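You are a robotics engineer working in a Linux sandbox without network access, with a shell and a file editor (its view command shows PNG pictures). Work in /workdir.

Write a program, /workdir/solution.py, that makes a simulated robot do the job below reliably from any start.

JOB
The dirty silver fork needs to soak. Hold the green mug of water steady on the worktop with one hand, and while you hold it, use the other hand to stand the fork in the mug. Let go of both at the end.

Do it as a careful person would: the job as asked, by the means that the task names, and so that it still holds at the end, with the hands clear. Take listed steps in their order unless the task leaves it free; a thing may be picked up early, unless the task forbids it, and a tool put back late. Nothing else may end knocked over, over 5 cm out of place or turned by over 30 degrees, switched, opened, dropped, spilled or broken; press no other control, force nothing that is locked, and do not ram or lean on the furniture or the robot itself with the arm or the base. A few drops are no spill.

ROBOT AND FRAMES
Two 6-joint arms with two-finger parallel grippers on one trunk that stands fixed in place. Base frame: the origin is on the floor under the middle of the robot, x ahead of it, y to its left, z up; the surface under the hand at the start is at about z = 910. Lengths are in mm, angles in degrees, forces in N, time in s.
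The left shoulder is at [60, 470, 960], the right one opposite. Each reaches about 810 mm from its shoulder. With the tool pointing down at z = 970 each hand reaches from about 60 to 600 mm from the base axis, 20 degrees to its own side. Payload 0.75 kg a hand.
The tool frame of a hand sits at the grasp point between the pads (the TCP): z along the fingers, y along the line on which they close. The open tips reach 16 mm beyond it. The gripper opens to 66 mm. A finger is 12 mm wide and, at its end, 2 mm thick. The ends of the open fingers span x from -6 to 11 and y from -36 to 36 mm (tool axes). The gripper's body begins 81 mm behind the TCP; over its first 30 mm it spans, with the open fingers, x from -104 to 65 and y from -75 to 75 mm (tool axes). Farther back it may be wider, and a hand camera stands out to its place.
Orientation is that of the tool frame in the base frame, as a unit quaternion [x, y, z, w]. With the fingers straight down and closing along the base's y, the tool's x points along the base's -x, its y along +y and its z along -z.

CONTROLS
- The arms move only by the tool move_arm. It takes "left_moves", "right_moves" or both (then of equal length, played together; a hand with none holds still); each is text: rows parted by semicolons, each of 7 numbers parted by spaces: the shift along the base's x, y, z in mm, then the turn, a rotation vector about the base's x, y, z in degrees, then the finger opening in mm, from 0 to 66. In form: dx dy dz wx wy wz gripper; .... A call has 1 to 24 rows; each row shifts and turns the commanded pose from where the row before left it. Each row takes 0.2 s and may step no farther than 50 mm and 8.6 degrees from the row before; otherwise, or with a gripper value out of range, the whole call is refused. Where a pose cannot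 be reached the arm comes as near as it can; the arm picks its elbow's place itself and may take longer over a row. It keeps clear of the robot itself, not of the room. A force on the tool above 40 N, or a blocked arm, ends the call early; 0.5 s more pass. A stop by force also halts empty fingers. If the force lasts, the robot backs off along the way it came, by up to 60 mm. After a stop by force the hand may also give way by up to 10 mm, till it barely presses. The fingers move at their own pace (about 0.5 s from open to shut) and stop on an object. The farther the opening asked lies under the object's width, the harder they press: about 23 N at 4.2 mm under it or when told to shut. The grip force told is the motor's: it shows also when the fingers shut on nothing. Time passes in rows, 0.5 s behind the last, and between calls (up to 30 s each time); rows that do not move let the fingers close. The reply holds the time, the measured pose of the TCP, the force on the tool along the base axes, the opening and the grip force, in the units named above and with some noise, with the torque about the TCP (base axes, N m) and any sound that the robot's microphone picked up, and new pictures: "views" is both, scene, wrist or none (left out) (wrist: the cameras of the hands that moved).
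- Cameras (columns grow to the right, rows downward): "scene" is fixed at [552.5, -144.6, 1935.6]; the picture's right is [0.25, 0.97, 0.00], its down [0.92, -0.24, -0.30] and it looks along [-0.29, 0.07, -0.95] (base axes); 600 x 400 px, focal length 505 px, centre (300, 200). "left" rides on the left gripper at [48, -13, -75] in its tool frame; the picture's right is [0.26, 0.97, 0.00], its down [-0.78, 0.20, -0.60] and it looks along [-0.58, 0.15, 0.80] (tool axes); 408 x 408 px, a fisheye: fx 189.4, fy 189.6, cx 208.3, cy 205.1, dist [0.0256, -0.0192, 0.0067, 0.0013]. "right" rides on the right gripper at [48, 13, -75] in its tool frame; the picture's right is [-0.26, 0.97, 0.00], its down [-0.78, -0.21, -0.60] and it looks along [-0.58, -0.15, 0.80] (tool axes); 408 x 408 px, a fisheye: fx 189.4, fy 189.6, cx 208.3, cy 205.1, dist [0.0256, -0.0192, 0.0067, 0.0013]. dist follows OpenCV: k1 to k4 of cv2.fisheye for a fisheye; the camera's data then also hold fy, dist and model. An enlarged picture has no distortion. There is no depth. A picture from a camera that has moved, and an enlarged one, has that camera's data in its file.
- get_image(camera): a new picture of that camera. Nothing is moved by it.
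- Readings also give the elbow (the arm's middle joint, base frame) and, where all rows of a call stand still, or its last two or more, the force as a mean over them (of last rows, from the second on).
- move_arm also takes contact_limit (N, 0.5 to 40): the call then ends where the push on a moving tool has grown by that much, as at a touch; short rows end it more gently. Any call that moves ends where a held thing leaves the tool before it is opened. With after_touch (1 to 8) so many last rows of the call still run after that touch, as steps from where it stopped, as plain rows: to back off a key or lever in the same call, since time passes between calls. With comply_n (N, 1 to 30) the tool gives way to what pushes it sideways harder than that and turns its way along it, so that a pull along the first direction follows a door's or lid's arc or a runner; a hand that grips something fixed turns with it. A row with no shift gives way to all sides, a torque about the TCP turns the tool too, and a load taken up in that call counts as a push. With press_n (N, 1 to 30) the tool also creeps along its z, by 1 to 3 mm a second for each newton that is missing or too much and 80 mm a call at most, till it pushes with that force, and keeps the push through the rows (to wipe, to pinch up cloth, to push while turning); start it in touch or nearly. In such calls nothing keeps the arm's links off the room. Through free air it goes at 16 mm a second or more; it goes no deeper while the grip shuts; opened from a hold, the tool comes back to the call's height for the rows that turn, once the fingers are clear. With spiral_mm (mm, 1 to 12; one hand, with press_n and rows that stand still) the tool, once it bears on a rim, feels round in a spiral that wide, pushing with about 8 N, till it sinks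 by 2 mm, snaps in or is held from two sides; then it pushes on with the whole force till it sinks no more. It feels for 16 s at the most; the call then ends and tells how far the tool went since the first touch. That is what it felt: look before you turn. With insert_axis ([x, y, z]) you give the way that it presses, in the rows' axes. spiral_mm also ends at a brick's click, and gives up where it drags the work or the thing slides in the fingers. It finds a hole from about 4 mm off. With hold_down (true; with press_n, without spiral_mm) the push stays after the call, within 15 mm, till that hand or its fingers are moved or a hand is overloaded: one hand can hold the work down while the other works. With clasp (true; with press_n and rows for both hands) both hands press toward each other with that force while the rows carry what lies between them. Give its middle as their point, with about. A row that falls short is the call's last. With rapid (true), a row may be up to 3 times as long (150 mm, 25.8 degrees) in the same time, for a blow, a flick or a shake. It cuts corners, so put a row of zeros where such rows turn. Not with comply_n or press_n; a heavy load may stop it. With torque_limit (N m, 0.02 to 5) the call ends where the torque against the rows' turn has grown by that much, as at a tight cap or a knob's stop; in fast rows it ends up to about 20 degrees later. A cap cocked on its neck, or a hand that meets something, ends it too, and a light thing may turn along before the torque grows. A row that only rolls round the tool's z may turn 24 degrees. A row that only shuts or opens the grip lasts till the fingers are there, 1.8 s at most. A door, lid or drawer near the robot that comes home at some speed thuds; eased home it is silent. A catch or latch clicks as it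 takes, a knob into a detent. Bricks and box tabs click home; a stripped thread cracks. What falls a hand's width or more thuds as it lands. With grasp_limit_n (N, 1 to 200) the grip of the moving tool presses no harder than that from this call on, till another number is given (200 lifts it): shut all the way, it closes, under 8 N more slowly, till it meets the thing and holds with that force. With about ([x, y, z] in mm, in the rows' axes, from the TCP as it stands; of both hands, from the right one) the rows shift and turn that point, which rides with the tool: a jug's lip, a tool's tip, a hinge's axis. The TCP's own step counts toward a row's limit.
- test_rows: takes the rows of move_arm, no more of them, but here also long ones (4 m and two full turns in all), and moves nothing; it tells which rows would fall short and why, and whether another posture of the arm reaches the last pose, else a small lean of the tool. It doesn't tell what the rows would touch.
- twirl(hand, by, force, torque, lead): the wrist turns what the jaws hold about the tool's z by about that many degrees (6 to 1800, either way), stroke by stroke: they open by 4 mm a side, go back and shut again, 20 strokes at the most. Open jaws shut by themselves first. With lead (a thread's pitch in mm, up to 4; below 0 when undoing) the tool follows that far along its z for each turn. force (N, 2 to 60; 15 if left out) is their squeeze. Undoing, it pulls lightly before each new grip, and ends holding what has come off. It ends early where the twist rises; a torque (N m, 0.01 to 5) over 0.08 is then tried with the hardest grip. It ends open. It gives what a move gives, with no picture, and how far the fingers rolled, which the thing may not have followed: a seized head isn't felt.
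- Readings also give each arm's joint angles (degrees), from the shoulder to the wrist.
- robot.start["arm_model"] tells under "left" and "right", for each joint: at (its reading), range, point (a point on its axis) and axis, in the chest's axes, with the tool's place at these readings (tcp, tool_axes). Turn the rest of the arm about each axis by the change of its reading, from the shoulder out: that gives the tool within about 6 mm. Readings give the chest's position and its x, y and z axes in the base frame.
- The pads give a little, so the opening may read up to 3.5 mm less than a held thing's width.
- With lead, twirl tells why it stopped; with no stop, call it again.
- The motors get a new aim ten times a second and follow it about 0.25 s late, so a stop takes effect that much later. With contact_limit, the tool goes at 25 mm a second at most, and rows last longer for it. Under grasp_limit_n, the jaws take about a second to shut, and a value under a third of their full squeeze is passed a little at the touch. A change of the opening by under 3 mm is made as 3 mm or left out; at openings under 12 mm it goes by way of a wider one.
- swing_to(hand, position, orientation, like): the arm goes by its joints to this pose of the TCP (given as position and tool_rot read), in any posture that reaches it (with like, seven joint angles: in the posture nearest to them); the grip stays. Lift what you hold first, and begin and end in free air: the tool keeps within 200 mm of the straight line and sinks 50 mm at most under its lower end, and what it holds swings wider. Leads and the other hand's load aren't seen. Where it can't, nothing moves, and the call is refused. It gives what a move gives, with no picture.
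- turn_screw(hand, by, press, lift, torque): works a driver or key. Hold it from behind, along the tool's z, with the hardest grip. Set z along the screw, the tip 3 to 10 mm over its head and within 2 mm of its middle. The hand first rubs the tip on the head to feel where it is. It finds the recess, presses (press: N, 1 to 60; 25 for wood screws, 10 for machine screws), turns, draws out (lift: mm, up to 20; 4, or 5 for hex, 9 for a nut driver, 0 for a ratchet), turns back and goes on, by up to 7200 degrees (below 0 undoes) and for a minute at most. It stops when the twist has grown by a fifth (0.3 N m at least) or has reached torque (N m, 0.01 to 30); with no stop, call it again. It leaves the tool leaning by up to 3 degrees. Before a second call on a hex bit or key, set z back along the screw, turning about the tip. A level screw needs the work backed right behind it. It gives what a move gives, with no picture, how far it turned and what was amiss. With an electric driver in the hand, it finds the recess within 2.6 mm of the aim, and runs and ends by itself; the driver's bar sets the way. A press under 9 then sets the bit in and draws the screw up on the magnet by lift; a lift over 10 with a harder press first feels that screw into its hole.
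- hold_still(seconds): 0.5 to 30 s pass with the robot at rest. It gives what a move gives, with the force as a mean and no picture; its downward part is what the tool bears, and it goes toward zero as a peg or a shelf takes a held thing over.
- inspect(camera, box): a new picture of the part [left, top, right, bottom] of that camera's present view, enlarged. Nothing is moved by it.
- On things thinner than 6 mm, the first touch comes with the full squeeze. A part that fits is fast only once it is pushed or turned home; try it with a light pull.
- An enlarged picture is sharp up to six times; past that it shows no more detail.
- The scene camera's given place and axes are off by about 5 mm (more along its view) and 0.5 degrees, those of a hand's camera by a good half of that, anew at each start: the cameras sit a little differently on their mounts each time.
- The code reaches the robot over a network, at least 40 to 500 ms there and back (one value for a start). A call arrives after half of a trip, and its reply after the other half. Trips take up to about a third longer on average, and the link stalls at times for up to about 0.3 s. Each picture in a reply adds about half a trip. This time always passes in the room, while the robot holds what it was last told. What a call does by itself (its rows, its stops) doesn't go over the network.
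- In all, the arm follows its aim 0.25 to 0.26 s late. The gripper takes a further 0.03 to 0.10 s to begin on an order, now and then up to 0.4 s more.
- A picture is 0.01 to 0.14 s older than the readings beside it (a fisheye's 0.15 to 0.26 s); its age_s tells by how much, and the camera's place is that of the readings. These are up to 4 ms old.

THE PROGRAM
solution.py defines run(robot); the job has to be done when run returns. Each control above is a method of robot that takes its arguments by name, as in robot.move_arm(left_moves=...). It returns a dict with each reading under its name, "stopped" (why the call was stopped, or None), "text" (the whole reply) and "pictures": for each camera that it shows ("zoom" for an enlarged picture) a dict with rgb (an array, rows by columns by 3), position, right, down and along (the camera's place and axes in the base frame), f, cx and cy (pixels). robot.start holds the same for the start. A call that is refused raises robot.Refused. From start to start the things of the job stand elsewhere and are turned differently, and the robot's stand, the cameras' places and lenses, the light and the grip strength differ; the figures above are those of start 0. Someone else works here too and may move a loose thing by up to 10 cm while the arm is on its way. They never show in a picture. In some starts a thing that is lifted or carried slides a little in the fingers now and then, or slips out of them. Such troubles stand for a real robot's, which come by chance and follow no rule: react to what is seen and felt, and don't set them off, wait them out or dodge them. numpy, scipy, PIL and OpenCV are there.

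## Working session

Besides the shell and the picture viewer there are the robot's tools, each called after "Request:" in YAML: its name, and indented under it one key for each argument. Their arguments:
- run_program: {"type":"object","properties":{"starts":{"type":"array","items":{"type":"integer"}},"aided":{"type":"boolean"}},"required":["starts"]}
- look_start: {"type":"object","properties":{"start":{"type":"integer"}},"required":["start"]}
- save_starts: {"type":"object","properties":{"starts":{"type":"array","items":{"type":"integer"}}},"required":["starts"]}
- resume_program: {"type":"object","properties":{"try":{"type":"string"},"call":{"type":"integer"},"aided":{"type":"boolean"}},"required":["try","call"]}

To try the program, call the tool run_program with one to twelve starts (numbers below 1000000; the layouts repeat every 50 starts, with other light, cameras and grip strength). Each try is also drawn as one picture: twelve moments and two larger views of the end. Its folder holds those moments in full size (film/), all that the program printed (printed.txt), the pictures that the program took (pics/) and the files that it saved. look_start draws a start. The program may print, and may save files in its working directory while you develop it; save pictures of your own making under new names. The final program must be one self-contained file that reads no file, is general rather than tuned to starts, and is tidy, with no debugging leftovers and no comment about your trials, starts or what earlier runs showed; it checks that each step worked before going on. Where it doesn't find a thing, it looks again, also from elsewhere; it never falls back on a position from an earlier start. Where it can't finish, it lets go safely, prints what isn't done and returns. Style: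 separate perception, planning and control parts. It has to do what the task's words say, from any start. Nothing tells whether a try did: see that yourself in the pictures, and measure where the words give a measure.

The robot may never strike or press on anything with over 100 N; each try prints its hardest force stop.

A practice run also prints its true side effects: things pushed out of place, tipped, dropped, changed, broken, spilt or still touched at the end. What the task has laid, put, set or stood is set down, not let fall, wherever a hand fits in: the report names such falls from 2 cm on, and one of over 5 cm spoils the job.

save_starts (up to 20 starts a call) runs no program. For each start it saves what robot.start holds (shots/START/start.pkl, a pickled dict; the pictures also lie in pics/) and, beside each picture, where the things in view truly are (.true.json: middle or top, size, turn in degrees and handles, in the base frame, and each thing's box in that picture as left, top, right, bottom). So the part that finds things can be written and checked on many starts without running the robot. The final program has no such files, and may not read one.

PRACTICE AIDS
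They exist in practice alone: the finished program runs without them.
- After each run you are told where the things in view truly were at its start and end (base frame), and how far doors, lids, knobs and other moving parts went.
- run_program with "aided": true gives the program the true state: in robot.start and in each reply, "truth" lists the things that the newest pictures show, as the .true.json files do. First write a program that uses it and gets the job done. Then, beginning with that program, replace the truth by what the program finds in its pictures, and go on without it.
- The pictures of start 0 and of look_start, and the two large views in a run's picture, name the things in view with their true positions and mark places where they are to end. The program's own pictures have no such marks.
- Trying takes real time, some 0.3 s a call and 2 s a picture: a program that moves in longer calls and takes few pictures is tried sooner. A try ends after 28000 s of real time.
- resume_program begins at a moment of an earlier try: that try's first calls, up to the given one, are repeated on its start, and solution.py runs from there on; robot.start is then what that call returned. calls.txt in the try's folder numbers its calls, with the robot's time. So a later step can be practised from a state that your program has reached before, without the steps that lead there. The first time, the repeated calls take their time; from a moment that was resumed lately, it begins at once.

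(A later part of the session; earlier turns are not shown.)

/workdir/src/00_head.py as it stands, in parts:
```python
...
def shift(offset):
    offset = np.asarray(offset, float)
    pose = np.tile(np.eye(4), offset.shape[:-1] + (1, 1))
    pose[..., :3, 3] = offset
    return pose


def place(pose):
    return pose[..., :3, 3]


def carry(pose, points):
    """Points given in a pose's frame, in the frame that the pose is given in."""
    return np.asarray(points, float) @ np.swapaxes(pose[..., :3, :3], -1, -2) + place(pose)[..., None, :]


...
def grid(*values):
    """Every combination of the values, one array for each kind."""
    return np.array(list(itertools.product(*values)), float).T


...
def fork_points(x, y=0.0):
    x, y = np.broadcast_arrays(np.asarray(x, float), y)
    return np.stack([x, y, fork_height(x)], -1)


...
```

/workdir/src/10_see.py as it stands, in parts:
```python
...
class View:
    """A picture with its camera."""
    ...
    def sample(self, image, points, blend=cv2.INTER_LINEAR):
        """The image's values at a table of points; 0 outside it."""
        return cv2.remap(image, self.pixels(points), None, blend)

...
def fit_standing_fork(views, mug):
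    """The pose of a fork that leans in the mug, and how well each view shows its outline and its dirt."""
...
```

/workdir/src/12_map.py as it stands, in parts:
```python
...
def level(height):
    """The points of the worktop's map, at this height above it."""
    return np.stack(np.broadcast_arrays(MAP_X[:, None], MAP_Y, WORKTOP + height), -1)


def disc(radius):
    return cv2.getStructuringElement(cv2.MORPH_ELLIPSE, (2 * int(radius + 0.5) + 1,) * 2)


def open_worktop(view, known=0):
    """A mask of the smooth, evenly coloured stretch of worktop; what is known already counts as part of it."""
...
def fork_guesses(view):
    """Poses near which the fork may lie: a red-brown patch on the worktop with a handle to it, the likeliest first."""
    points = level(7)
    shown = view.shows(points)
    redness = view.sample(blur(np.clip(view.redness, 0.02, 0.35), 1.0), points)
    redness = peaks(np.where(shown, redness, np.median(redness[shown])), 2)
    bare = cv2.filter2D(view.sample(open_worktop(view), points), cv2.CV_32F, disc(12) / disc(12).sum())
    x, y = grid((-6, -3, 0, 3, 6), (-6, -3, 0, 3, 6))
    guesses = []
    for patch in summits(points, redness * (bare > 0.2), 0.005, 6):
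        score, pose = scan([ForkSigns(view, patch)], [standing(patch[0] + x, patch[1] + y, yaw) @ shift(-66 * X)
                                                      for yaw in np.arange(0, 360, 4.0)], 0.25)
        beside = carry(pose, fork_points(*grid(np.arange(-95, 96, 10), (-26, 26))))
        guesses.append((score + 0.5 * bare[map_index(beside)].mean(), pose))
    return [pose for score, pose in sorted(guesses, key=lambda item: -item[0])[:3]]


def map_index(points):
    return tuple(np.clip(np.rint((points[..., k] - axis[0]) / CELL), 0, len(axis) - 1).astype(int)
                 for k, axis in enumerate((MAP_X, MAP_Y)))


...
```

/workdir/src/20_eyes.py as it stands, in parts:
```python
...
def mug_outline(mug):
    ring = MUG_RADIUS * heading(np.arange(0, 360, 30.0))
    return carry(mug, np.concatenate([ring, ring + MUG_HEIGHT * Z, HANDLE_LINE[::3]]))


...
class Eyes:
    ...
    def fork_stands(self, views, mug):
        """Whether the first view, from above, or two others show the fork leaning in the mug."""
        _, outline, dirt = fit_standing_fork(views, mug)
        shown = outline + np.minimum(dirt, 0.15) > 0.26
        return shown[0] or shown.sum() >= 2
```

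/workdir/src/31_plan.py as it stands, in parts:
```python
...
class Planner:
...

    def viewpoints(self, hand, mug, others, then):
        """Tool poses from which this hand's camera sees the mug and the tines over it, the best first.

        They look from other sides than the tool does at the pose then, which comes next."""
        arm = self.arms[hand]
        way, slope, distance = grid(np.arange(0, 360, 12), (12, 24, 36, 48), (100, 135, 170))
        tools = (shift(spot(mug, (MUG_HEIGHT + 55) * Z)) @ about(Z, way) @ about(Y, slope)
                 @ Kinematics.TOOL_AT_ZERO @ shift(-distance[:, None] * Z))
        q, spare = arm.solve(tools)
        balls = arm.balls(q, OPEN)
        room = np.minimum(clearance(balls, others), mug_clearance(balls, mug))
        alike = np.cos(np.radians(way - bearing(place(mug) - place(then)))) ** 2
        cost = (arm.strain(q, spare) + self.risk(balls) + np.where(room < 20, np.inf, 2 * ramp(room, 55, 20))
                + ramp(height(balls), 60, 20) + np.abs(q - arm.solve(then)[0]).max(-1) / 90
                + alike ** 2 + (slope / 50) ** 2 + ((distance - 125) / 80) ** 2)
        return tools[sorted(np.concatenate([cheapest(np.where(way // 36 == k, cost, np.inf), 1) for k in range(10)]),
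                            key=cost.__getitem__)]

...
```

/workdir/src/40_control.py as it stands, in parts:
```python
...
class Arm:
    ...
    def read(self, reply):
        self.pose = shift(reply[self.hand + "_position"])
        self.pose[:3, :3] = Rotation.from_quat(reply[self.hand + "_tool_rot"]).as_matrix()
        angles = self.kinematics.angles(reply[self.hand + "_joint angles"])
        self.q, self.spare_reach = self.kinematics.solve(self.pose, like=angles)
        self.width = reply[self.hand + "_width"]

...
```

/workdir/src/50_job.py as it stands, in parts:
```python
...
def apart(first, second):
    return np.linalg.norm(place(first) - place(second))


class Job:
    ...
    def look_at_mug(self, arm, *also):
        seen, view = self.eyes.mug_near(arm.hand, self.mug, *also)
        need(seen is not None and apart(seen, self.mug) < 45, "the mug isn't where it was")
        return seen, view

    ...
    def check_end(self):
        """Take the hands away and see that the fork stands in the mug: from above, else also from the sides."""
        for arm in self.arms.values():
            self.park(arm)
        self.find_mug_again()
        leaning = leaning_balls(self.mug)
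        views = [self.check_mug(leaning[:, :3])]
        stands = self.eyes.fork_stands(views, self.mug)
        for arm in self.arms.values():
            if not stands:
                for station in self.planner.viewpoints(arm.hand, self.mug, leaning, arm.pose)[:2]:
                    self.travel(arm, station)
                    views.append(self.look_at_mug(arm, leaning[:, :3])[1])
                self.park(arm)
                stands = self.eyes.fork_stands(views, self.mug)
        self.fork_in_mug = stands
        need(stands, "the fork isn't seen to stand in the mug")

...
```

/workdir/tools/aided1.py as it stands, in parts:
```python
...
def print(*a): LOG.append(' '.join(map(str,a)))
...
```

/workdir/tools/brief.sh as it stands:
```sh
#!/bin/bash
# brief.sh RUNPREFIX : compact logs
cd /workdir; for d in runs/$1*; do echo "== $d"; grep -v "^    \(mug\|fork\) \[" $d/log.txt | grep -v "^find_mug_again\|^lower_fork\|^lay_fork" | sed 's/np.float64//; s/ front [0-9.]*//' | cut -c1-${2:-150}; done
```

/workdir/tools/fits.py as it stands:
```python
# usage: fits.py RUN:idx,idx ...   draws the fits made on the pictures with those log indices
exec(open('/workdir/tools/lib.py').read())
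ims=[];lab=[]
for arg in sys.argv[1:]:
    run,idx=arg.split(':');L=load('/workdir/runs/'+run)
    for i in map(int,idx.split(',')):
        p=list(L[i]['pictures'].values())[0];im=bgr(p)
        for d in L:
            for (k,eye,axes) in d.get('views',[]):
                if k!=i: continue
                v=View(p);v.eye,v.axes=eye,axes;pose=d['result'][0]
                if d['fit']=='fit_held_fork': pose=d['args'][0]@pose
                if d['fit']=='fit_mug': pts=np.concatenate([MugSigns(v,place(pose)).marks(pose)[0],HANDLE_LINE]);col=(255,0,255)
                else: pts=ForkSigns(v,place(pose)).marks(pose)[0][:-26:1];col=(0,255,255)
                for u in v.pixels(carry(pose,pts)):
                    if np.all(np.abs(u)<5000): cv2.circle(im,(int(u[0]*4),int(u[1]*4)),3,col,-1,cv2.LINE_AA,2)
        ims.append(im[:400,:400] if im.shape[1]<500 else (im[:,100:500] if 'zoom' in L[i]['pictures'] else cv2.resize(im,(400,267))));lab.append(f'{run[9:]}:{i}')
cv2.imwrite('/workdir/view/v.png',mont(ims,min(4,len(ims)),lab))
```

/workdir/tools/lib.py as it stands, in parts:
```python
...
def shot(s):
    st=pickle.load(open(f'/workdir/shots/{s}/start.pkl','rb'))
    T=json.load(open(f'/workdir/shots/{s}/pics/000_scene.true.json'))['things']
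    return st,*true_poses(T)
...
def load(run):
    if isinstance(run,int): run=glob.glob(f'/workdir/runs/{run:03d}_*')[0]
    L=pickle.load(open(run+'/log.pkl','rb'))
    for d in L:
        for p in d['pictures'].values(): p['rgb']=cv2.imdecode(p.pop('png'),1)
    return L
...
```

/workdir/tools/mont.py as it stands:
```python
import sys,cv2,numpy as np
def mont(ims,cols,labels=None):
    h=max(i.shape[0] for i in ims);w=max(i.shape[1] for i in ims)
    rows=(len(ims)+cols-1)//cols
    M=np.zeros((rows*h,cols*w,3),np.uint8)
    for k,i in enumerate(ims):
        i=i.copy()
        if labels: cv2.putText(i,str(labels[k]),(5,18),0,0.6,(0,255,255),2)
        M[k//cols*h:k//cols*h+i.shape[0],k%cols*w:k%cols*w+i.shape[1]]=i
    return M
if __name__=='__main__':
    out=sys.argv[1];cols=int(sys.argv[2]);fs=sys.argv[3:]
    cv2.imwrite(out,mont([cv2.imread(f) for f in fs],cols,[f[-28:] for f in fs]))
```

Request:
run_program:
  starts: [8,11,12,13,14,16,18,19]
  aided: true

```text
start 8: the program ran to its end; ended at 103 s after 57 calls; force stops 0; side effects: none; picture: runs/019_start8/film.png
truly, at the start (base frame, mm): dirty mug middle [433.0, 102.0, 957.0], turned -171.0 degrees; dirty fork middle [384.0, -34.0, 921.0], turned 171.0 degrees; dirty spoon middle [400.0, -233.0, 919.0], turned -90.0 degrees; dishwasher program dial middle [290.0, 179.0, 777.0], turned to 0.0 degrees (shut 0.0, open 240.0); dirty mug middle [590.0, 362.0, 963.0], turned -90.0 degrees; round trivet middle [588.0, 376.0, 913.0], turned -90.0 degrees; cereal bowl middle [635.0, -575.0, 944.0], turned -90.0 degrees; top drawer middle [512.0, -462.0, 779.0], slid to 0.0 (shut 0.0, open 475.0); cucumber end middle [651.0, -575.0, 924.0], turned -90.0 degrees; dirty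 tumbler middle [590.0, -715.0, 956.0], turned -90.0 degrees
truly, at the end (base frame, mm): dirty mug middle [433.0, 102.0, 957.0], turned -171.0 degrees; dirty fork middle [432.0, 75.0, 1007.0], turned 53.0 degrees; mug coffee top [451.0, 105.0, 917.0], turned -171.0 degrees; sink stopper middle [335.0, 621.0, 918.0], turned -105.0 degrees; dirty spoon middle [400.0, -233.0, 919.0], turned -90.0 degrees; dirty mug middle [590.0, 362.0, 963.0], turned -90.0 degrees; round trivet middle [588.0, 376.0, 913.0], turned -90.0 degrees; cereal bowl middle [635.0, -575.0, 944.0], turned -90.0 degrees; cucumber end middle [651.0, -575.0, 924.0], turned -90.0 degrees; dirty tumbler middle [590.0, -715.0, 956.0], turned -90.0 degrees; top drawer middle [512.0, -462.0, 779.0], slid to 0.0 (shut 0.0, open 475.0)
truly, parts that move: dishwasher program dial turns from 0 (shut) to 240 (open) degrees: 0 at the start, 0 to 0 on the way, 0 at the end; top drawer slides from 0 (shut) to 475 (open) mm: 0 at the start, 0 to 0 on the way, 0 at the end; dishwasher power button slides from 0 (shut) to 2 (open) mm: -0 at the start, -0 to -0 on the way, -0 at the end
Done: the fork stands in the mug, and both hands are clear.

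start 11: the program ran to its end; ended at 131 s after 60 calls; force stops 0; side effects: none; picture: runs/019_start11/film.png
truly, at the start (base frame, mm): dirty mug middle [437.0, 137.0, 957.0], turned 85.0 degrees; dirty fork middle [433.0, -86.0, 921.0], turned 14.0 degrees; mug coffee top [436.0, 119.0, 917.0], turned 85.0 degrees; dirty mug middle [540.0, 362.0, 963.0], turned -90.0 degrees; dishwasher program dial middle [240.0, 179.0, 777.0], turned to 0.0 degrees (shut 0.0, open 240.0); round trivet middle [538.0, 376.0, 913.0], turned -90.0 degrees; dirty spoon middle [350.0, -404.0, 919.0], turned -90.0 degrees
truly, at the end (base frame, mm): dirty mug middle [437.0, 137.0, 957.0], turned 86.0 degrees; dirty fork middle [413.0, 101.0, 997.0], turned 43.0 degrees; mug coffee top [436.0, 119.0, 917.0], turned 86.0 degrees; dirty spoon middle [350.0, -404.0, 919.0], turned -90.0 degrees; sink stopper middle [285.0, 621.0, 918.0], turned -105.0 degrees; dirty mug middle [540.0, 362.0, 963.0], turned -90.0 degrees; round trivet middle [538.0, 376.0, 913.0], turned -90.0 degrees; cereal bowl middle [585.0, -575.0, 944.0], turned -90.0 degrees; cucumber end middle [601.0, -575.0, 924.0], turned -90.0 degrees; dirty tumbler middle [540.0, -715.0, 956.0], turned -90.0 degrees; dirty dinner plate middle [625.0, -355.0, 922.0], turned -90.0 degrees
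truly, parts that move: dishwasher program dial turns from 0 (shut) to 240 (open) degrees: 0 at the start, 0 to 0 on the way, 0 at the end; top drawer slides from 0 (shut) to 475 (open) mm: 0 at the start, 0 to 0 on the way, 0 at the end; disposer button slides from 0 (shut) to 6 (open) mm: -0 at the start, -0 to -0 on the way, -0 at the end
Done: the fork stands in the mug, and both hands are clear.

start 12: the program ran to its end; ended at 152 s after 86 calls; force stops 0; side effects: none; picture: runs/019_start12/film.png
truly, at the start (base frame, mm): dirty mug middle [296.0, 207.0, 957.0], turned -32.0 degrees; dirty fork middle [355.0, 25.0, 921.0], turned 171.0 degrees; mug coffee top [281.0, 216.0, 917.0], turned -32.0 degrees; dirty tumbler middle [540.0, -565.0, 956.0], turned -90.0 degrees; dirty spoon middle [307.0, -200.0, 919.0], turned -90.0 degrees; cereal bowl middle [585.0, -425.0, 944.0], turned -90.0 degrees; carrot end middle [573.0, -409.0, 924.0], turned -90.0 degrees; cucumber end middle [601.0, -425.0, 924.0], turned -90.0 degrees; measuring jug middle [595.0, -700.0, 982.0], turned -70.0 degrees; dirty mug middle [540.0, 512.0, 963.0], turned -90.0 degrees; dishwasher program dial middle [240.0, 329.0, 777.0], turned to 0.0 degrees (shut 0.0, open 240.0); mug middle [450.0, -810.0, 957.0], turned -150.0 degrees; top drawer middle [462.0, -312.0, 779.0], slid to 0.0 (shut 0.0, open 475.0); round trivet middle [538.0, 526.0, 913.0], turned -90.0 degrees
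truly, at the end (base frame, mm): dirty mug middle [296.0, 206.0, 957.0], turned -32.0 degrees; dirty fork middle [263.0, 194.0, 996.0], turned 50.0 degrees; mug coffee top [281.0, 216.0, 917.0], turned -32.0 degrees; dirty mug middle [540.0, 512.0, 963.0], turned -90.0 degrees; dirty tumbler middle [540.0, -565.0, 956.0], turned -90.0 degrees; round trivet middle [538.0, 526.0, 913.0], turned -90.0 degrees; cereal bowl middle [585.0, -425.0, 944.0], turned -90.0 degrees; dirty spoon middle [307.0, -200.0, 919.0], turned -90.0 degrees; cucumber end middle [601.0, -425.0, 924.0], turned -90.0 degrees; sink stopper middle [285.0, 771.0, 918.0], turned -105.0 degrees; measuring jug middle [595.0, -700.0, 982.0], turned -70.0 degrees; mug middle [450.0, -810.0, 957.0], turned -150.0 degrees
truly, parts that move: dishwasher program dial turns from 0 (shut) to 240 (open) degrees: 0 at the start, 0 to 0 on the way, 0 at the end; top drawer slides from 0 (shut) to 475 (open) mm: 0 at the start, 0 to 0 on the way, 0 at the end; dishwasher start button slides from 0 (shut) to 2 (open) mm: -0 at the start, -0 to -0 on the way, -0 at the end; food waste caddy lid turns from 0 (shut) to 108 (open) degrees: -0 at the start, -0 to -0 on the way, -0 at the end
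Done: the fork stands in the mug, and both hands are clear.

start 13: the program ran to its end; ended at 118 s after 56 calls; force stops 0; side effects: none; picture: runs/019_start13/film.png
truly, at the start (base frame, mm): dirty mug middle [478.0, 132.0, 957.0], turned 63.0 degrees; dirty fork middle [400.0, -82.0, 921.0], turned -122.0 degrees; mug coffee top [470.0, 116.0, 917.0], turned 63.0 degrees; dirty spoon middle [350.0, -333.0, 919.0], turned -90.0 degrees; cereal bowl middle [585.0, -525.0, 944.0], turned -90.0 degrees; carrot end middle [571.0, -540.0, 924.0], turned -90.0 degrees; dirty tumbler middle [540.0, -665.0, 956.0], turned -90.0 degrees; cucumber end middle [601.0, -525.0, 924.0], turned -90.0 degrees; top drawer middle [462.0, -412.0, 779.0], slid to 0.0 (shut 0.0, open 475.0); dirty dinner plate middle [625.0, -305.0, 922.0], turned -90.0 degrees; dirty mug middle [540.0, 412.0, 963.0], turned -90.0 degrees
truly, at the end (base frame, mm): dirty mug middle [480.0, 133.0, 957.0], turned 61.0 degrees; dirty fork middle [459.0, 141.0, 998.0], turned -62.0 degrees; mug coffee top [471.0, 117.0, 917.0], turned 61.0 degrees; dirty spoon middle [350.0, -333.0, 919.0], turned -90.0 degrees; dirty mug middle [540.0, 412.0, 963.0], turned -90.0 degrees; sink stopper middle [285.0, 671.0, 918.0], turned -105.0 degrees; round trivet middle [538.0, 426.0, 913.0], turned -90.0 degrees; cereal bowl middle [585.0, -525.0, 944.0], turned -90.0 degrees; dirty tumbler middle [540.0, -665.0, 956.0], turned -90.0 degrees; cucumber end middle [601.0, -525.0, 924.0], turned -90.0 degrees; top drawer middle [462.0, -412.0, 779.0], slid to 0.0 (shut 0.0, open 475.0); dirty dinner plate middle [625.0, -305.0, 922.0], turned -90.0 degrees
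truly, parts that move: top drawer slides from 0 (shut) to 475 (open) mm: 0 at the start, 0 to 0 on the way, 0 at the end; disposer button slides from 0 (shut) to 6 (open) mm: -0 at the start, -0 to -0 on the way, -0 at the end
Done: the fork stands in the mug, and both hands are clear.

start 14: the program ran to its end; ended at 130 s after 64 calls; force stops 0; side effects: none; picture: runs/019_start14/film.png
truly, at the start (base frame, mm): dirty mug middle [483.0, 21.0, 957.0], turned -90.0 degrees; dirty fork middle [423.0, -180.0, 921.0], turned -62.0 degrees; mug coffee top [483.0, 39.0, 917.0], turned -90.0 degrees; dirty spoon middle [324.0, -350.0, 919.0], turned -90.0 degrees; dishwasher program dial middle [290.0, 179.0, 777.0], turned to 0.0 degrees (shut 0.0, open 240.0)
truly, at the end (base frame, mm): dirty mug middle [484.0, 21.0, 957.0], turned -89.0 degrees; dirty fork middle [483.0, 68.0, 996.0], turned -87.0 degrees; mug coffee top [483.0, 39.0, 917.0], turned -89.0 degrees; dirty spoon middle [324.0, -350.0, 919.0], turned -90.0 degrees; sink stopper middle [335.0, 621.0, 918.0], turned -105.0 degrees; dirty mug middle [590.0, 362.0, 963.0], turned -90.0 degrees; round trivet middle [588.0, 376.0, 913.0], turned -90.0 degrees; cereal bowl middle [635.0, -575.0, 944.0], turned -90.0 degrees; cucumber end middle [651.0, -575.0, 924.0], turned -90.0 degrees; dirty tumbler middle [590.0, -715.0, 956.0], turned -90.0 degrees; top drawer middle [512.0, -462.0, 779.0], slid to 0.0 (shut 0.0, open 475.0)
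truly, parts that move: dishwasher program dial turns from 0 (shut) to 240 (open) degrees: 0 at the start, 0 to 0 on the way, 0 at the end; top drawer slides from 0 (shut) to 475 (open) mm: 0 at the start, 0 to 0 on the way, 0 at the end; second drawer slides from 0 (shut) to 475 (open) mm: 0 at the start, 0 to 0 on the way, 0 at the end; wall cupboard light button slides from 0 (shut) to 2 (open) mm: -0 at the start, -0 to -0 on the way, -0 at the end; disposer button slides from 0 (shut) to 6 (open) mm: -0 at the start, -0 to -0 on the way, -0 at the end
Done: the fork stands in the mug, and both hands are clear.

start 16: the program ran to its end; ended at 119 s after 66 calls; force stops 0; side effects: none; picture: runs/019_start16/film.png
truly, at the start (base frame, mm): dirty mug middle [507.0, 49.0, 957.0], turned 59.0 degrees; dirty fork middle [467.0, -188.0, 921.0], turned -9.0 degrees; dishwasher program dial middle [290.0, 79.0, 777.0], turned to 0.0 degrees (shut 0.0, open 240.0); dirty mug middle [590.0, 262.0, 963.0], turned -90.0 degrees; round trivet middle [588.0, 276.0, 913.0], turned -90.0 degrees
truly, at the end (base frame, mm): dirty mug middle [507.0, 49.0, 957.0], turned 58.0 degrees; dirty fork middle [483.0, 9.0, 996.0], turned 62.0 degrees; mug coffee top [497.0, 34.0, 917.0], turned 58.0 degrees; sink stopper middle [335.0, 521.0, 918.0], turned -105.0 degrees; dirty spoon middle [400.0, -479.0, 919.0], turned -90.0 degrees; dirty mug middle [590.0, 262.0, 963.0], turned -90.0 degrees; round trivet middle [588.0, 276.0, 913.0], turned -90.0 degrees; cereal bowl middle [635.0, -675.0, 944.0], turned -90.0 degrees; dirty dinner plate middle [675.0, -455.0, 922.0], turned -90.0 degrees
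truly, parts that move: dishwasher program dial turns from 0 (shut) to 240 (open) degrees: 0 at the start, 0 to 0 on the way, 0 at the end; top drawer slides from 0 (shut) to 475 (open) mm: 0 at the start, 0 to 0 on the way, 0 at the end; wall cupboard light button slides from 0 (shut) to 2 (open) mm: -0 at the start, -0 to -0 on the way, -0 at the end; disposer button slides from 0 (shut) to 6 (open) mm: -0 at the start, -0 to -0 on the way, -0 at the end
Done: the fork stands in the mug, and both hands are clear.

start 18: the program ran to its end; ended at 170 s after 90 calls; force stops 0; side effects: none; picture: runs/019_start18/film.png
truly, at the start (base frame, mm): dirty mug middle [477.0, 98.0, 957.0], turned -93.0 degrees; dirty fork middle [574.0, -164.0, 921.0], turned 63.0 degrees; mug coffee top [478.0, 116.0, 917.0], turned -93.0 degrees; dirty spoon middle [450.0, -305.0, 919.0], turned -90.0 degrees; dishwasher program dial middle [340.0, 129.0, 777.0], turned to 0.0 degrees (shut 0.0, open 240.0)
truly, at the end (base frame, mm): dirty mug middle [478.0, 98.0, 957.0], turned -92.0 degrees; dirty fork middle [498.0, 98.0, 998.0], turned 136.0 degrees; mug coffee top [479.0, 116.0, 917.0], turned -92.0 degrees; sink stopper middle [385.0, 571.0, 918.0], turned -105.0 degrees; dirty spoon middle [450.0, -305.0, 919.0], turned -90.0 degrees; dirty mug middle [640.0, 312.0, 963.0], turned -90.0 degrees; round trivet middle [638.0, 326.0, 913.0], turned -90.0 degrees
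truly, parts that move: dishwasher program dial turns from 0 (shut) to 240 (open) degrees: 0 at the start, 0 to 0 on the way, 0 at the end; dishwasher start button slides from 0 (shut) to 2 (open) mm: -0 at the start, -0 to -0 on the way, -0 at the end; top drawer slides from 0 (shut) to 475 (open) mm: 0 at the start, 0 to 0 on the way, 0 at the end; second drawer slides from 0 (shut) to 475 (open) mm: 0 at the start, 0 to 0 on the way, 0 at the end; dishwasher power button slides from 0 (shut) to 2 (open) mm: -0 at the start, -0 to -0 on the way, -0 at the end; disposer button slides from 0 (shut) to 6 (open) mm: -0 at the start, -0 to -0 on the way, -0 at the end
Done: the fork stands in the mug, and both hands are clear.

start 19: the program ran to its end; ended at 496 s after 341 calls; force stops 0; side effects: none; picture: runs/019_start19/film.png
truly, at the start (base frame, mm): dirty mug middle [395.0, -18.0, 957.0], turned 36.0 degrees; dirty fork middle [547.0, -51.0, 921.0], turned -126.0 degrees; mug coffee top [381.0, -29.0, 917.0], turned 36.0 degrees; dishwasher program dial middle [290.0, 179.0, 777.0], turned to 0.0 degrees (shut 0.0, open 240.0); dirty spoon middle [400.0, -381.0, 919.0], turned -90.0 degrees
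truly, at the end (base frame, mm): dirty mug middle [396.0, -17.0, 957.0], turned 36.0 degrees; dirty fork middle [408.0, -33.0, 998.0], turned 168.0 degrees; mug coffee top [382.0, -27.0, 917.0], turned 36.0 degrees; dirty spoon middle [400.0, -381.0, 919.0], turned -90.0 degrees; sink stopper middle [335.0, 621.0, 918.0], turned -105.0 degrees; dirty mug middle [590.0, 362.0, 963.0], turned -90.0 degrees; round trivet middle [588.0, 376.0, 913.0], turned -90.0 degrees; carrot end middle [623.0, -559.0, 924.0], turned -90.0 degrees; cereal bowl middle [635.0, -575.0, 944.0], turned -90.0 degrees; carrot end middle [621.0, -590.0, 924.0], turned -90.0 degrees; cucumber end middle [651.0, -575.0, 924.0], turned -90.0 degrees; dirty tumbler middle [590.0, -715.0, 956.0], turned -90.0 degrees; top drawer middle [512.0, -462.0, 779.0], slid to 0.0 (shut 0.0, open 475.0); dirty dinner plate middle [675.0, -355.0, 922.0], turned -90.0 degrees
truly, parts that move: dishwasher program dial turns from 0 (shut) to 240 (open) degrees: 0 at the start, 0 to 0 on the way, 0 at the end; top drawer slides from 0 (shut) to 475 (open) mm: 0 at the start, 0 to 0 on the way, 0 at the end; disposer button slides from 0 (shut) to 6 (open) mm: -0 at the start, -0 to -0 on the way, -0 at the end; second drawer slides from 0 (shut) to 475 (open) mm: 0 at the start, 0 to 0 on the way, 0 at the end; wall cupboard light button slides from 0 (shut) to 2 (open) mm: -0 at the start, -0 to -0 on the way, -0 at the end; dishwasher power button slides from 0 (shut) to 2 (open) mm: -0 at the start, -0 to -0 on the way, -0 at the end
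Not done: the fork isn't known to stand in the mug, as the fork isn't where it was.
```

```bash
cd /workdir && grep -H '!!' runs/019_start{8,11,12,13,14,16,18}/log.txt | cut -c10-170; grep -H standing runs/019_start*/log.txt | cut -c10-130; tools/brief.sh 019_start19 | head -40
```

```text
start12/log.txt:!! take_fork the fork isn't where it was | F 413 26 921 y122 t0 z910 M 280 216 y-31
start14/log.txt:!! take_fork the fork isn't where it was | F 372 -138 921 y-62 t0 z910 M 483 39 y-89
start16/log.txt:!! take_fork the fork isn't where it was | F 401 -192 921 y-9 t0 z910 M 497 32 y59
start18/log.txt:!! take_fork the fork isn't where it was | F 562 -235 921 y62 t0 z910 M 477 116 y-92
start11/log.txt:    standing_fork [77] [] [0.42] [0.63]  | F 413 101 997 y43 t132 z917 M 435 118 y86
start12/log.txt:    standing_fork [112] [] [0.29] [0.67]  | F 263 194 996 y50 t132 z917 M 280 215 y-31
start13/log.txt:    standing_fork [72] [] [0.49] [0.17]  | F 459 141 998 y-62 t60 z908 M 470 116 y61
start14/log.txt:    standing_fork [84] [] [0.42] [0.63]  | F 483 68 996 y-87 t133 z917 M 483 39 y-89
start16/log.txt:    standing_fork [86] [] [0.42] [0.46]  | F 483 9 996 y62 t133 z917 M 497 33 y58
start18/log.txt:    standing_fork [116] [] [0.4] [0.01]  | F 498 98 998 y136 t60 z908 M 478 116 y-92
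start19/log.txt:    standing_fork [99] [] [0.21] [0.0]  | F 408 -33 998 y168 t60 z908 M 380 -28 y36
start19/log.txt:    standing_fork [99, 103, 106] [] [0.26, 0.35, 0.1] [0.0, 0.0, 0.0]  | F 408 -33 998 y168 t60 z908 M 38
start19/log.txt:    standing_fork [99, 103, 106, 112, 115] [] [0.25, 0.33, 0.1, 0.16, 0.22] [0.0, 0.0, 0.0, 0.0, 0.0]  | 
start8/log.txt:    standing_fork [73] [] [0.34] [0.05]  | F 432 75 1007 y53 t119 z917 M 451 104 y-171
== runs/019_start19
survey fork(552 -49 910 y-125) mug(384 -28 910 y36) | F 547 -51 921 y-126 t0 z910 M 379 -29 y36
pick 3.2 right ['lay', 0.0, 120.0, 0.0, 180.0, 0.5, 2.5]
    touch True moved [ 1.  1. -6.  1. -1. -0.] above limit 23 w 33.7
    held_fork [24] [-1, 3, -4, 2, -5, -2] 0.59 0.51  
take_fork w 5.8 | F 550 -52 956 y-126 t1 z945 M 379 -29 y36
    touch True moved [  0.   0. -11.   0.  -0.   0.] above limit 31 w 5.8
survey fork(452 -221 910 y-165) mug(384 -28 910 y36) | F 444 -222 921 y-166 t0 z910 M 379 -29 y36
pick 0.7 right [-46.0, 90.0, 180.0, 0.0, 'H', 180.0, 180.0, 16.0, 34.0, 0.4, 0.2]
    touch True moved [ 0.  0. -3.  0. -0.  0.] above limit 25 w 33.7
    held_fork [53] [6, 1, -3, 0, 5, -1] 0.72 0.03  
take_fork w 8.8 | F 443 -224 960 y-167 t1 z948 M 379 -29 y36
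finish ((0.5), ('H', 180, 180, 16, 45, 0.5, 0.0))
    held_fork [60] [0, 1, -1, 1, 2, 1] 0.75 0.02  
    raised_fork [63, 66, 69] [-3, -3, -2, 4, 9, -1] [0.35, 0.34, 0.28] [0.1, 0.12, 0.07] tips [ 377.  -28. 1040.] | F 415 -39 1133 y161 t70 z1037 M 37
approach_mug err [-3. -3. -2.]
hold_mug w 14.6 | F 415 -40 1136 y161 t70 z1040 M 380 -28 y35
    touch False moved [  0.  -1. -47.  -0.   0.  -0.] above limit -14 w 8.8
    touch True moved [ -0.   1. -21.   0.  -1.   0.] above limit 29 w 8.8
    standing_fork [99] [] [0.21] [0.0]  | F 408 -33 998 y168 t60 z908 M 380 -28 y36
    standing_fork [99, 103, 106] [] [0.26, 0.35, 0.1] [0.0, 0.0, 0.0]  | F 408 -33 998 y168 t60 z908 M 380 -28 y36
    standing_fork [99, 103, 106, 112, 115] [] [0.25, 0.33, 0.1, 0.16, 0.22] [0.0, 0.0, 0.0, 0.0, 0.0]  | F 408 -33 998 y168 t60 z908 M 380 -28 y36
!! check_end the fork isn't seen to stand in the mug | F 408 -33 998 y168 t60 z908 M 380 -28 y36
survey fork(264 230 910 y-87) mug(385 -26 910 y36) | F 408 -33 998 y168 t60 z908 M 380 -28 y36
pick 3.1 left [-46.0, 60.0, 180.0, 0.0, 'W', 75.0, 0.0, 23.0, 18.0, 1.8, 0.1]
!! take_fork the fork isn't where it was | F 408 -33 998 y168 t60 z908 M 380 -28 y36
survey fork(264 232 910 y-87) mug(385 -26 910 y36) | F 408 -33 998 y168 t60 z908 M 380 -28 y36
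pick 3.1 left [-46.0, 60.0, 180.0, 0.0, 'W', 75.0, 0.0, 23.0, 18.0, 1.8, 0.1]
!! take_fork the fork isn't where it was | F 408 -33 998 y168 t60 z908 M 380 -28 y36
survey fork(264 230 910 y-87) mug(385 -27 910 y36) | F 408 -33 998 y168 t60 z908 M 380 -28 y36
pick 3.1 left [-46.0, 60.0, 180.0, 0.0, 'W', 75.0, 0.0, 23.0, 18.0, 1.8, 0.1]
!! take_fork the fork isn't where it was | F 408 -33 998 y168 t60 z908 M 380 -28 y36
survey fork(264 232 910 y-87) mug(385 -26 910 y36) | F 408 -33 998 y168 t60 z908 M 380 -28 y36
pick 3.1 left [-46.0, 60.0, 180.0, 0.0, 'W', 75.0, 0.0, 23.0, 18.0, 1.8, 0.1]
!! take_fork the fork isn't where it was | F 408 -33 998 y168 t60 z908 M 380 -28 y36
survey fork(264 232 910 y-87) mug(385 -27 910 y36) | F 408 -33 998 y168 t60 z908 M 380 -28 y36
pick 3.1 left [-46.0, 60.0, 180.0, 0.0, 'W', 75.0, 0.0, 23.0, 18.0, 1.8, 0.1]
!! take_fork the fork isn't where it was | F 408 -33 998 y168 t60 z908 M 380 -28 y36
survey fork(264 231 910 y-87) mug(385 -26 910 y36) | F 408 -33 998 y168 t60 z908 M 380 -28 y36
pick 3.1 left [-46.0, 60.0, 180.0, 0.0, 'W', 75.0, 0.0, 23.0, 18.0, 1.8, 0.1]
```

```bash
cd /workdir && grep -n "fork \[" runs/019_start19/log.txt | sed -n 8,22p | cut -c1-100; python3 - <<'E'
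exec(open('/workdir/tools/lib.py').read())
L=load('/workdir/runs/019_start19')
print([ (d['views'][0][0],np.round(d['result'][1:],2).tolist()) for d in L[117:175] if d.get('fit')=='fit_fork'])
E
python3 tools/fits.py 019_start19:99,103,106,112,115
```

```text
19:    held_fork [53] [6, 1, -3, 0, 5, -1] 0.72 0.03  
24:    held_fork [60] [0, 1, -1, 1, 2, 1] 0.75 0.02  
29:    raised_fork [63, 66, 69] [-3, -3, -2, 4, 9, -1] [0.35, 0.34, 0.28] [0.1, 0.12, 0.07] tips [ 3
40:    standing_fork [99] [] [0.21] [0.0]  | F 408 -33 998 y168 t60 z908 M 380 -28 y36
43:    standing_fork [99, 103, 106] [] [0.26, 0.35, 0.1] [0.0, 0.0, 0.0]  | F 408 -33 998 y168 t60 z
46:    standing_fork [99, 103, 106, 112, 115] [] [0.25, 0.33, 0.1, 0.16, 0.22] [0.0, 0.0, 0.0, 0.0, 
49:    fork [124] [0, 1, 0, 0, 0, -3] 0.01 0.13  
50:    fork [126] [1, 1, 0, 0, 0, -5] 0.26 0.0  
51:    fork [128] [6, -6, 0, 0, 0, -14] 0.26 -0.0  
52:    fork [130] [4, -14, 0, 0, 0, -4] 0.59 -0.0  
53:    fork [132] [31, -5, 0, 0, 0, 8] 0.4 -0.0  
54:    fork [134] [-6, 29, 0, 0, 0, 2] 0.48 -0.0  
55:    fork [136] [0, 11, 0, 0, 0, 1] 0.26 0.01  
56:    fork [138] [-4, 7, 0, 0, 0, 7] 0.28 0.0  
57:    fork [140] [5, -18, 0, 0, 0, 5] 0.31 0.01  
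[(124, [0.01, 0.13]), (126, [0.26, 0.0]), (128, [0.26, -0.0]), (130, [0.59, -0.0]), (132, [0.4, -0.0]), (134, [0.48, -0.0]), (136, [0.26, 0.01]), (138, [0.28, 0.0]), (140, [0.31, 0.01]), (147, [0.27, -0.0]), (149, [0.28, -0.0]), (151, [0.04, 0.11]), (153, [0.32, -0.0]), (155, [0.48, 0.0]), (157, [0.47, -0.0]), (159, [0.18, 0.01]), (161, [0.35, -0.0]), (163, [0.38, -0.01]), (170, [0.05, 0.12]), (172, [0.25, 0.0])]
```

View /workdir/view/v.png

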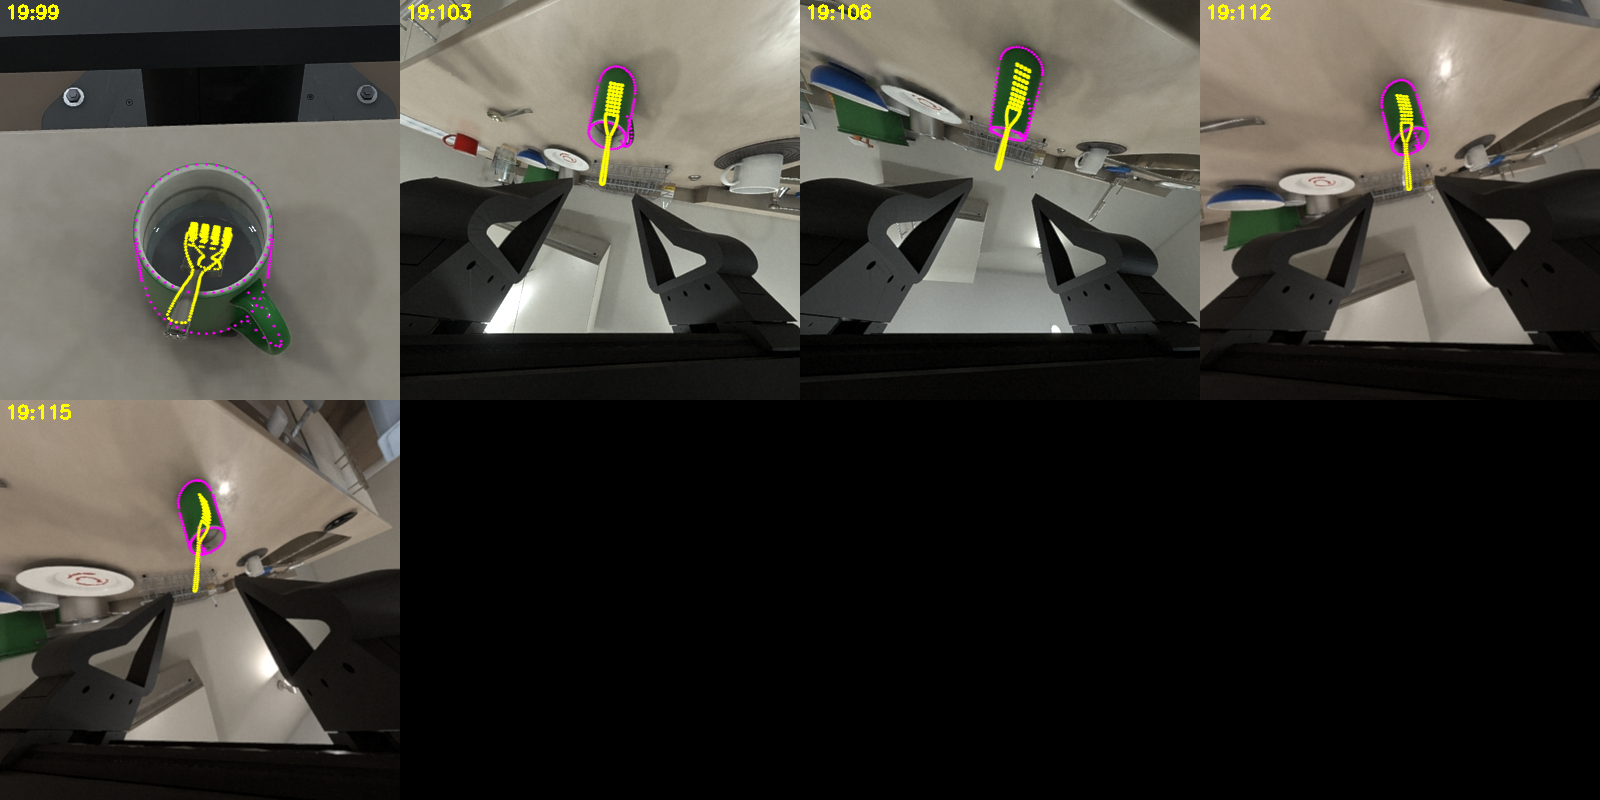

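```bash
cd /workdir && cat > /tmp/c.py <<'E'
exec(open('/workdir/tools/lib.py').read())
runs=sorted(glob.glob('/workdir/runs/01[2389]_*'))
neg=[];pos=[]
for run in runs:
    L=load(run)
    sc=[(i,d) for i,d in enumerate(L) if d.get('fit')=='fit_mug' and L[d['views'][0][0]]['kw'].get('camera')=='scene']
    def score(d):
        v=View(L[d['views'][0][0]]['pictures']['zoom']);r=fit_standing_fork([v],d['result'][0]);return round(float(r[1][0]),2),round(float(r[2][0]),2)
    neg.append((run[14:],score(sc[0][1])))
    st=[i for i,d in enumerate(L) if d.get('fit')=='fit_standing_fork']
    if st: pos.append((run[14:],score([d for i,d in sc if i<st[0]][-1])))
print('neg',[(n[9:],s) for n,s in neg]);print('pos',[(n[1:3]+n[8:],s) for n,s in pos])
E
python3 /tmp/c.py
```

```text
neg [('0', (0.09, 0.0)), ('5', (0.12, 0.0)), ('7', (0.12, -0.0)), ('1', (0.07, -0.0)), ('10', (0.09, -0.0)), ('15', (0.24, 0.0)), ('17', (0.09, -0.0)), ('2', (0.17, 0.0)), ('26', (0.12, 0.0)), ('3', (0.07, 0.04)), ('32', (0.06, 0.0)), ('17', (0.09, -0.0)), ('2', (0.17, -0.0)), ('4', (0.04, -0.0)), ('6', (0.1, -0.0)), ('8', (0.02, -0.0)), ('9', (0.04, -0.0)), ('11', (0.06, 0.02)), ('12', (0.1, 0.0)), ('13', (0.05, 0.0)), ('14', (0.07, -0.0)), ('16', (0.09, -0.0)), ('18', (0.08, 0.0)), ('19', (0.11, -0.0)), ('8', (0.02, -0.0))]
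pos [('12t0', (0.46, 0.03)), ('12t5', (0.26, 0.29)), ('12t7', (0.4, 0.06)), ('13t1', (0.43, 0.32)), ('13t10', (0.38, 0.0)), ('13t15', (0.4, 0.34)), ('13t17', (0.07, -0.0)), ('13t2', (0.47, 0.0)), ('13t26', (0.46, 0.57)), ('13t3', (0.31, 0.33)), ('13t32', (0.33, 0.57)), ('18t17', (0.47, 0.39)), ('18t2', (0.35, 0.75)), ('18t4', (0.41, 0.77)), ('18t6', (0.27, 0.72)), ('18t8', (0.07, 0.13)), ('18t9', (0.56, 0.1)), ('19t11', (0.42, 0.63)), ('19t12', (0.29, 0.67)), ('19t13', (0.49, 0.17)), ('19t14', (0.42, 0.63)), ('19t16', (0.42, 0.46)), ('19t18', (0.4, 0.01)), ('19t19', (0.21, 0.0)), ('19t8', (0.34, 0.05))]
```

```bash
cd /workdir && python3 - <<'E'
exec(open('/workdir/tools/lib.py').read())
import os
L=load('/workdir/runs/019_start19')
ok=[(d['views'][0][0],np.round(d['result'][1:],2).tolist(),L[d['views'][0][0]]['kw']['camera']) for d in L[117:] if d.get('fit')=='fit_fork' and d['result'][2]>0.08 and d['result'][1]>0.3]
print(ok)
i=ok[0][0];j=[d['views'][0][0] for d in L[i+2:] if d.get('fit')=='fit_fork'][0]
os.system(f'python3 tools/fits.py 019_start19:{i},{j}')
E
grep -h "fork \[" runs/01[2389]*/log.txt | grep -v "held\|raised\|standing" | awk '{print $(NF-1),$NF}' | awk '$1>0.35 && $2>0.08' | sort -k2 -n | head -30 | tr '\n' ';'
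```

```text
[(180, [0.42, 0.15], 'left'), (250, [0.42, 0.14], 'left'), (316, [0.41, 0.13], 'left'), (384, [0.42, 0.12], 'left'), (452, [0.42, 0.13], 'left'), (520, [0.41, 0.13], 'left')]
0.38 0.09;0.51 0.09;0.42 0.12;0.52 0.12;0.41 0.13;0.41 0.13;0.42 0.13;0.55 0.13;0.57 0.13;0.42 0.14;0.51 0.14;0.53 0.14;0.53 0.14;0.42 0.15;0.55 0.15;0.46 0.16;0.55 0.18;0.58 0.19;0.6 0.21;0.48 0.23;0.58 0.23;0.57 0.24;0.55 0.25;0.55 0.26;0.57 0.26;0.53 0.27;0.53 0.29;0.54 0.29;0.63 0.29;0.64 0.29;
```

View /workdir/view/v.png

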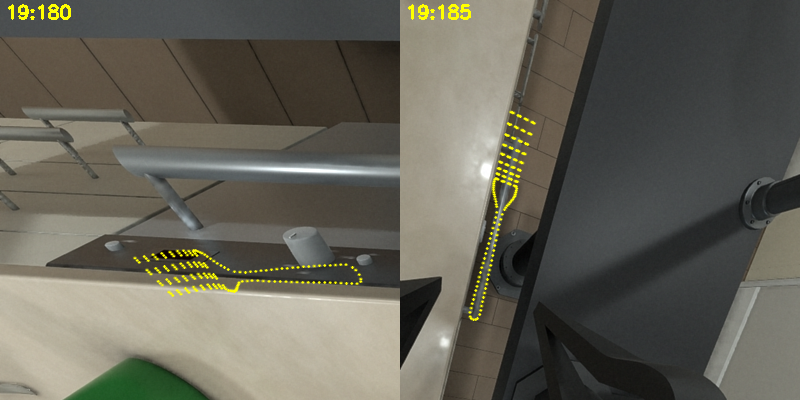

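```bash
cd /workdir && python3 - <<'E'
def sub(f,a,b):
    s=open(f).read();assert s.count(a)==1,(f,a,s.count(a));open(f,'w').write(s.replace(a,b))
sub('src/12_map.py',"""        beside = carry(pose, fork_points(*grid(np.arange(-95, 96, 10), (-26, 26))))
        guesses.append((score + 0.5 * bare[map_index(beside)].mean(), pose))
""","""        beside = carry(pose, fork_points(*grid(np.arange(-95, 96, 10), (-26, 26))))
        sides = bare[map_index(beside)].reshape(-1, 2).mean(0)
        if sides.min() > 0.3:
            guesses.append((score + 0.5 * sides.mean(), pose))
""")
f='src/31_plan.py'
sub(f,"def viewpoints(self, hand, mug, others, then):","def viewpoints(self, hand, mug, others, then, best_slope=0.0):")
sub(f,"(12, 24, 36, 48), (100, 135, 170))","(12, 24, 36, 48, 60), (100, 135, 170))")
sub(f,"(slope / 50) ** 2 + ((distance","((slope - best_slope) / 50) ** 2 + ((distance")
f='src/50_job.py'
sub(f,"""leaning, arm.pose)[:2]:""","""leaning, arm.pose, best_slope=75)[:2]:""")
sub(f,"self.look_at_mug(arm, leaning[:, :3])[1]","self.look_at_mug(arm, mug_outline(shift(55 * Z) @ self.mug))[1]")
sub('src/20_eyes.py',"""        shown = outline + np.minimum(dirt, 0.15) > 0.26
        return shown[0] or shown.sum() >= 2""","""        shown = outline + np.minimum(dirt, 0.15)
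        return shown[0] > 0.26 or (shown > 0.18).sum() >= 2""")
sub('src/20_eyes.py','''"""Whether the first view, from above, or two others show the fork leaning in the mug."""''','''"""Whether the fork leans in the mug: plainly in the first view, from above, or else in two views."""''')
E
cat > /tmp/d.py <<'E'
exec(open('/workdir/tools/lib.py').read())
out=[]
for s in range(40):
    st,mug,fork=shot(s);v=View(st['pictures']['scene'])
    if fork is None: out.append((s,'nofork'));continue
    bare=cv2.filter2D(v.sample(open_worktop(v), level(7)), cv2.CV_32F, disc(12) / disc(12).sum())
    beside = carry(fork, fork_points(*grid(np.arange(-95, 96, 10), (-26, 26))))
    g=fork_guesses(v)
    out.append((s,round(float(bare[map_index(beside)].reshape(-1,2).mean(0).min()),2),[int(apart(x,fork)<35) for x in g]))
print(out)
L=load('/workdir/runs/019_start19')
for i in range(171,180):
    if L[i]['call']=='get_image' : print(i,[place(g).round(0) for g in fork_guesses(View(list(L[i]['pictures'].values())[0]))])
for i in range(160,171):
    if L[i]['call']=='get_image' : print(i,[place(g).round(0) for g in fork_guesses(View(list(L[i]['pictures'].values())[0]))])
E
python3 /tmp/d.py; tools/build.sh tools/dev.py tools/devrun.py
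```

```text
[(0, 0.81, [1]), (1, 0.65, [1, 0]), (2, 0.78, [1, 0]), (3, 0.71, [1, 0]), (4, 0.68, [1]), (5, 0.82, [1]), (6, 0.79, [1]), (7, 0.83, [1, 0, 0]), (8, 0.74, [1, 0]), (9, 0.55, [1]), (10, 0.63, [1]), (11, 0.81, [1, 0]), (12, 0.81, [1]), (13, 0.8, [1]), (14, 0.5, [1]), (15, 0.76, [1, 0, 0]), (16, 0.79, [1]), (17, 0.67, [1]), (18, 0.86, [1]), (19, 0.87, [1]), (20, 0.55, [1]), (21, 0.76, [1, 0]), (22, 0.78, [1]), (23, 0.32, []), (24, 0.86, [1, 0, 0]), (25, 0.8, [1, 0, 0]), (26, 0.49, [1]), (27, 0.78, [1]), (28, 0.85, [1, 0]), (29, 0.8, [1, 0, 0]), (30, 0.84, [1, 0, 0]), (31, 0.81, [1]), (32, 0.69, [1]), (33, 0.78, [1]), (34, 0.8, [1]), (35, 0.69, [1]), (36, 0.8, [1, 0, 0]), (37, 0.84, [1]), (38, 0.79, [1]), (39, 0.77, [1])]
167 []
168 [array([675., -42., 910.])]
169 []
```

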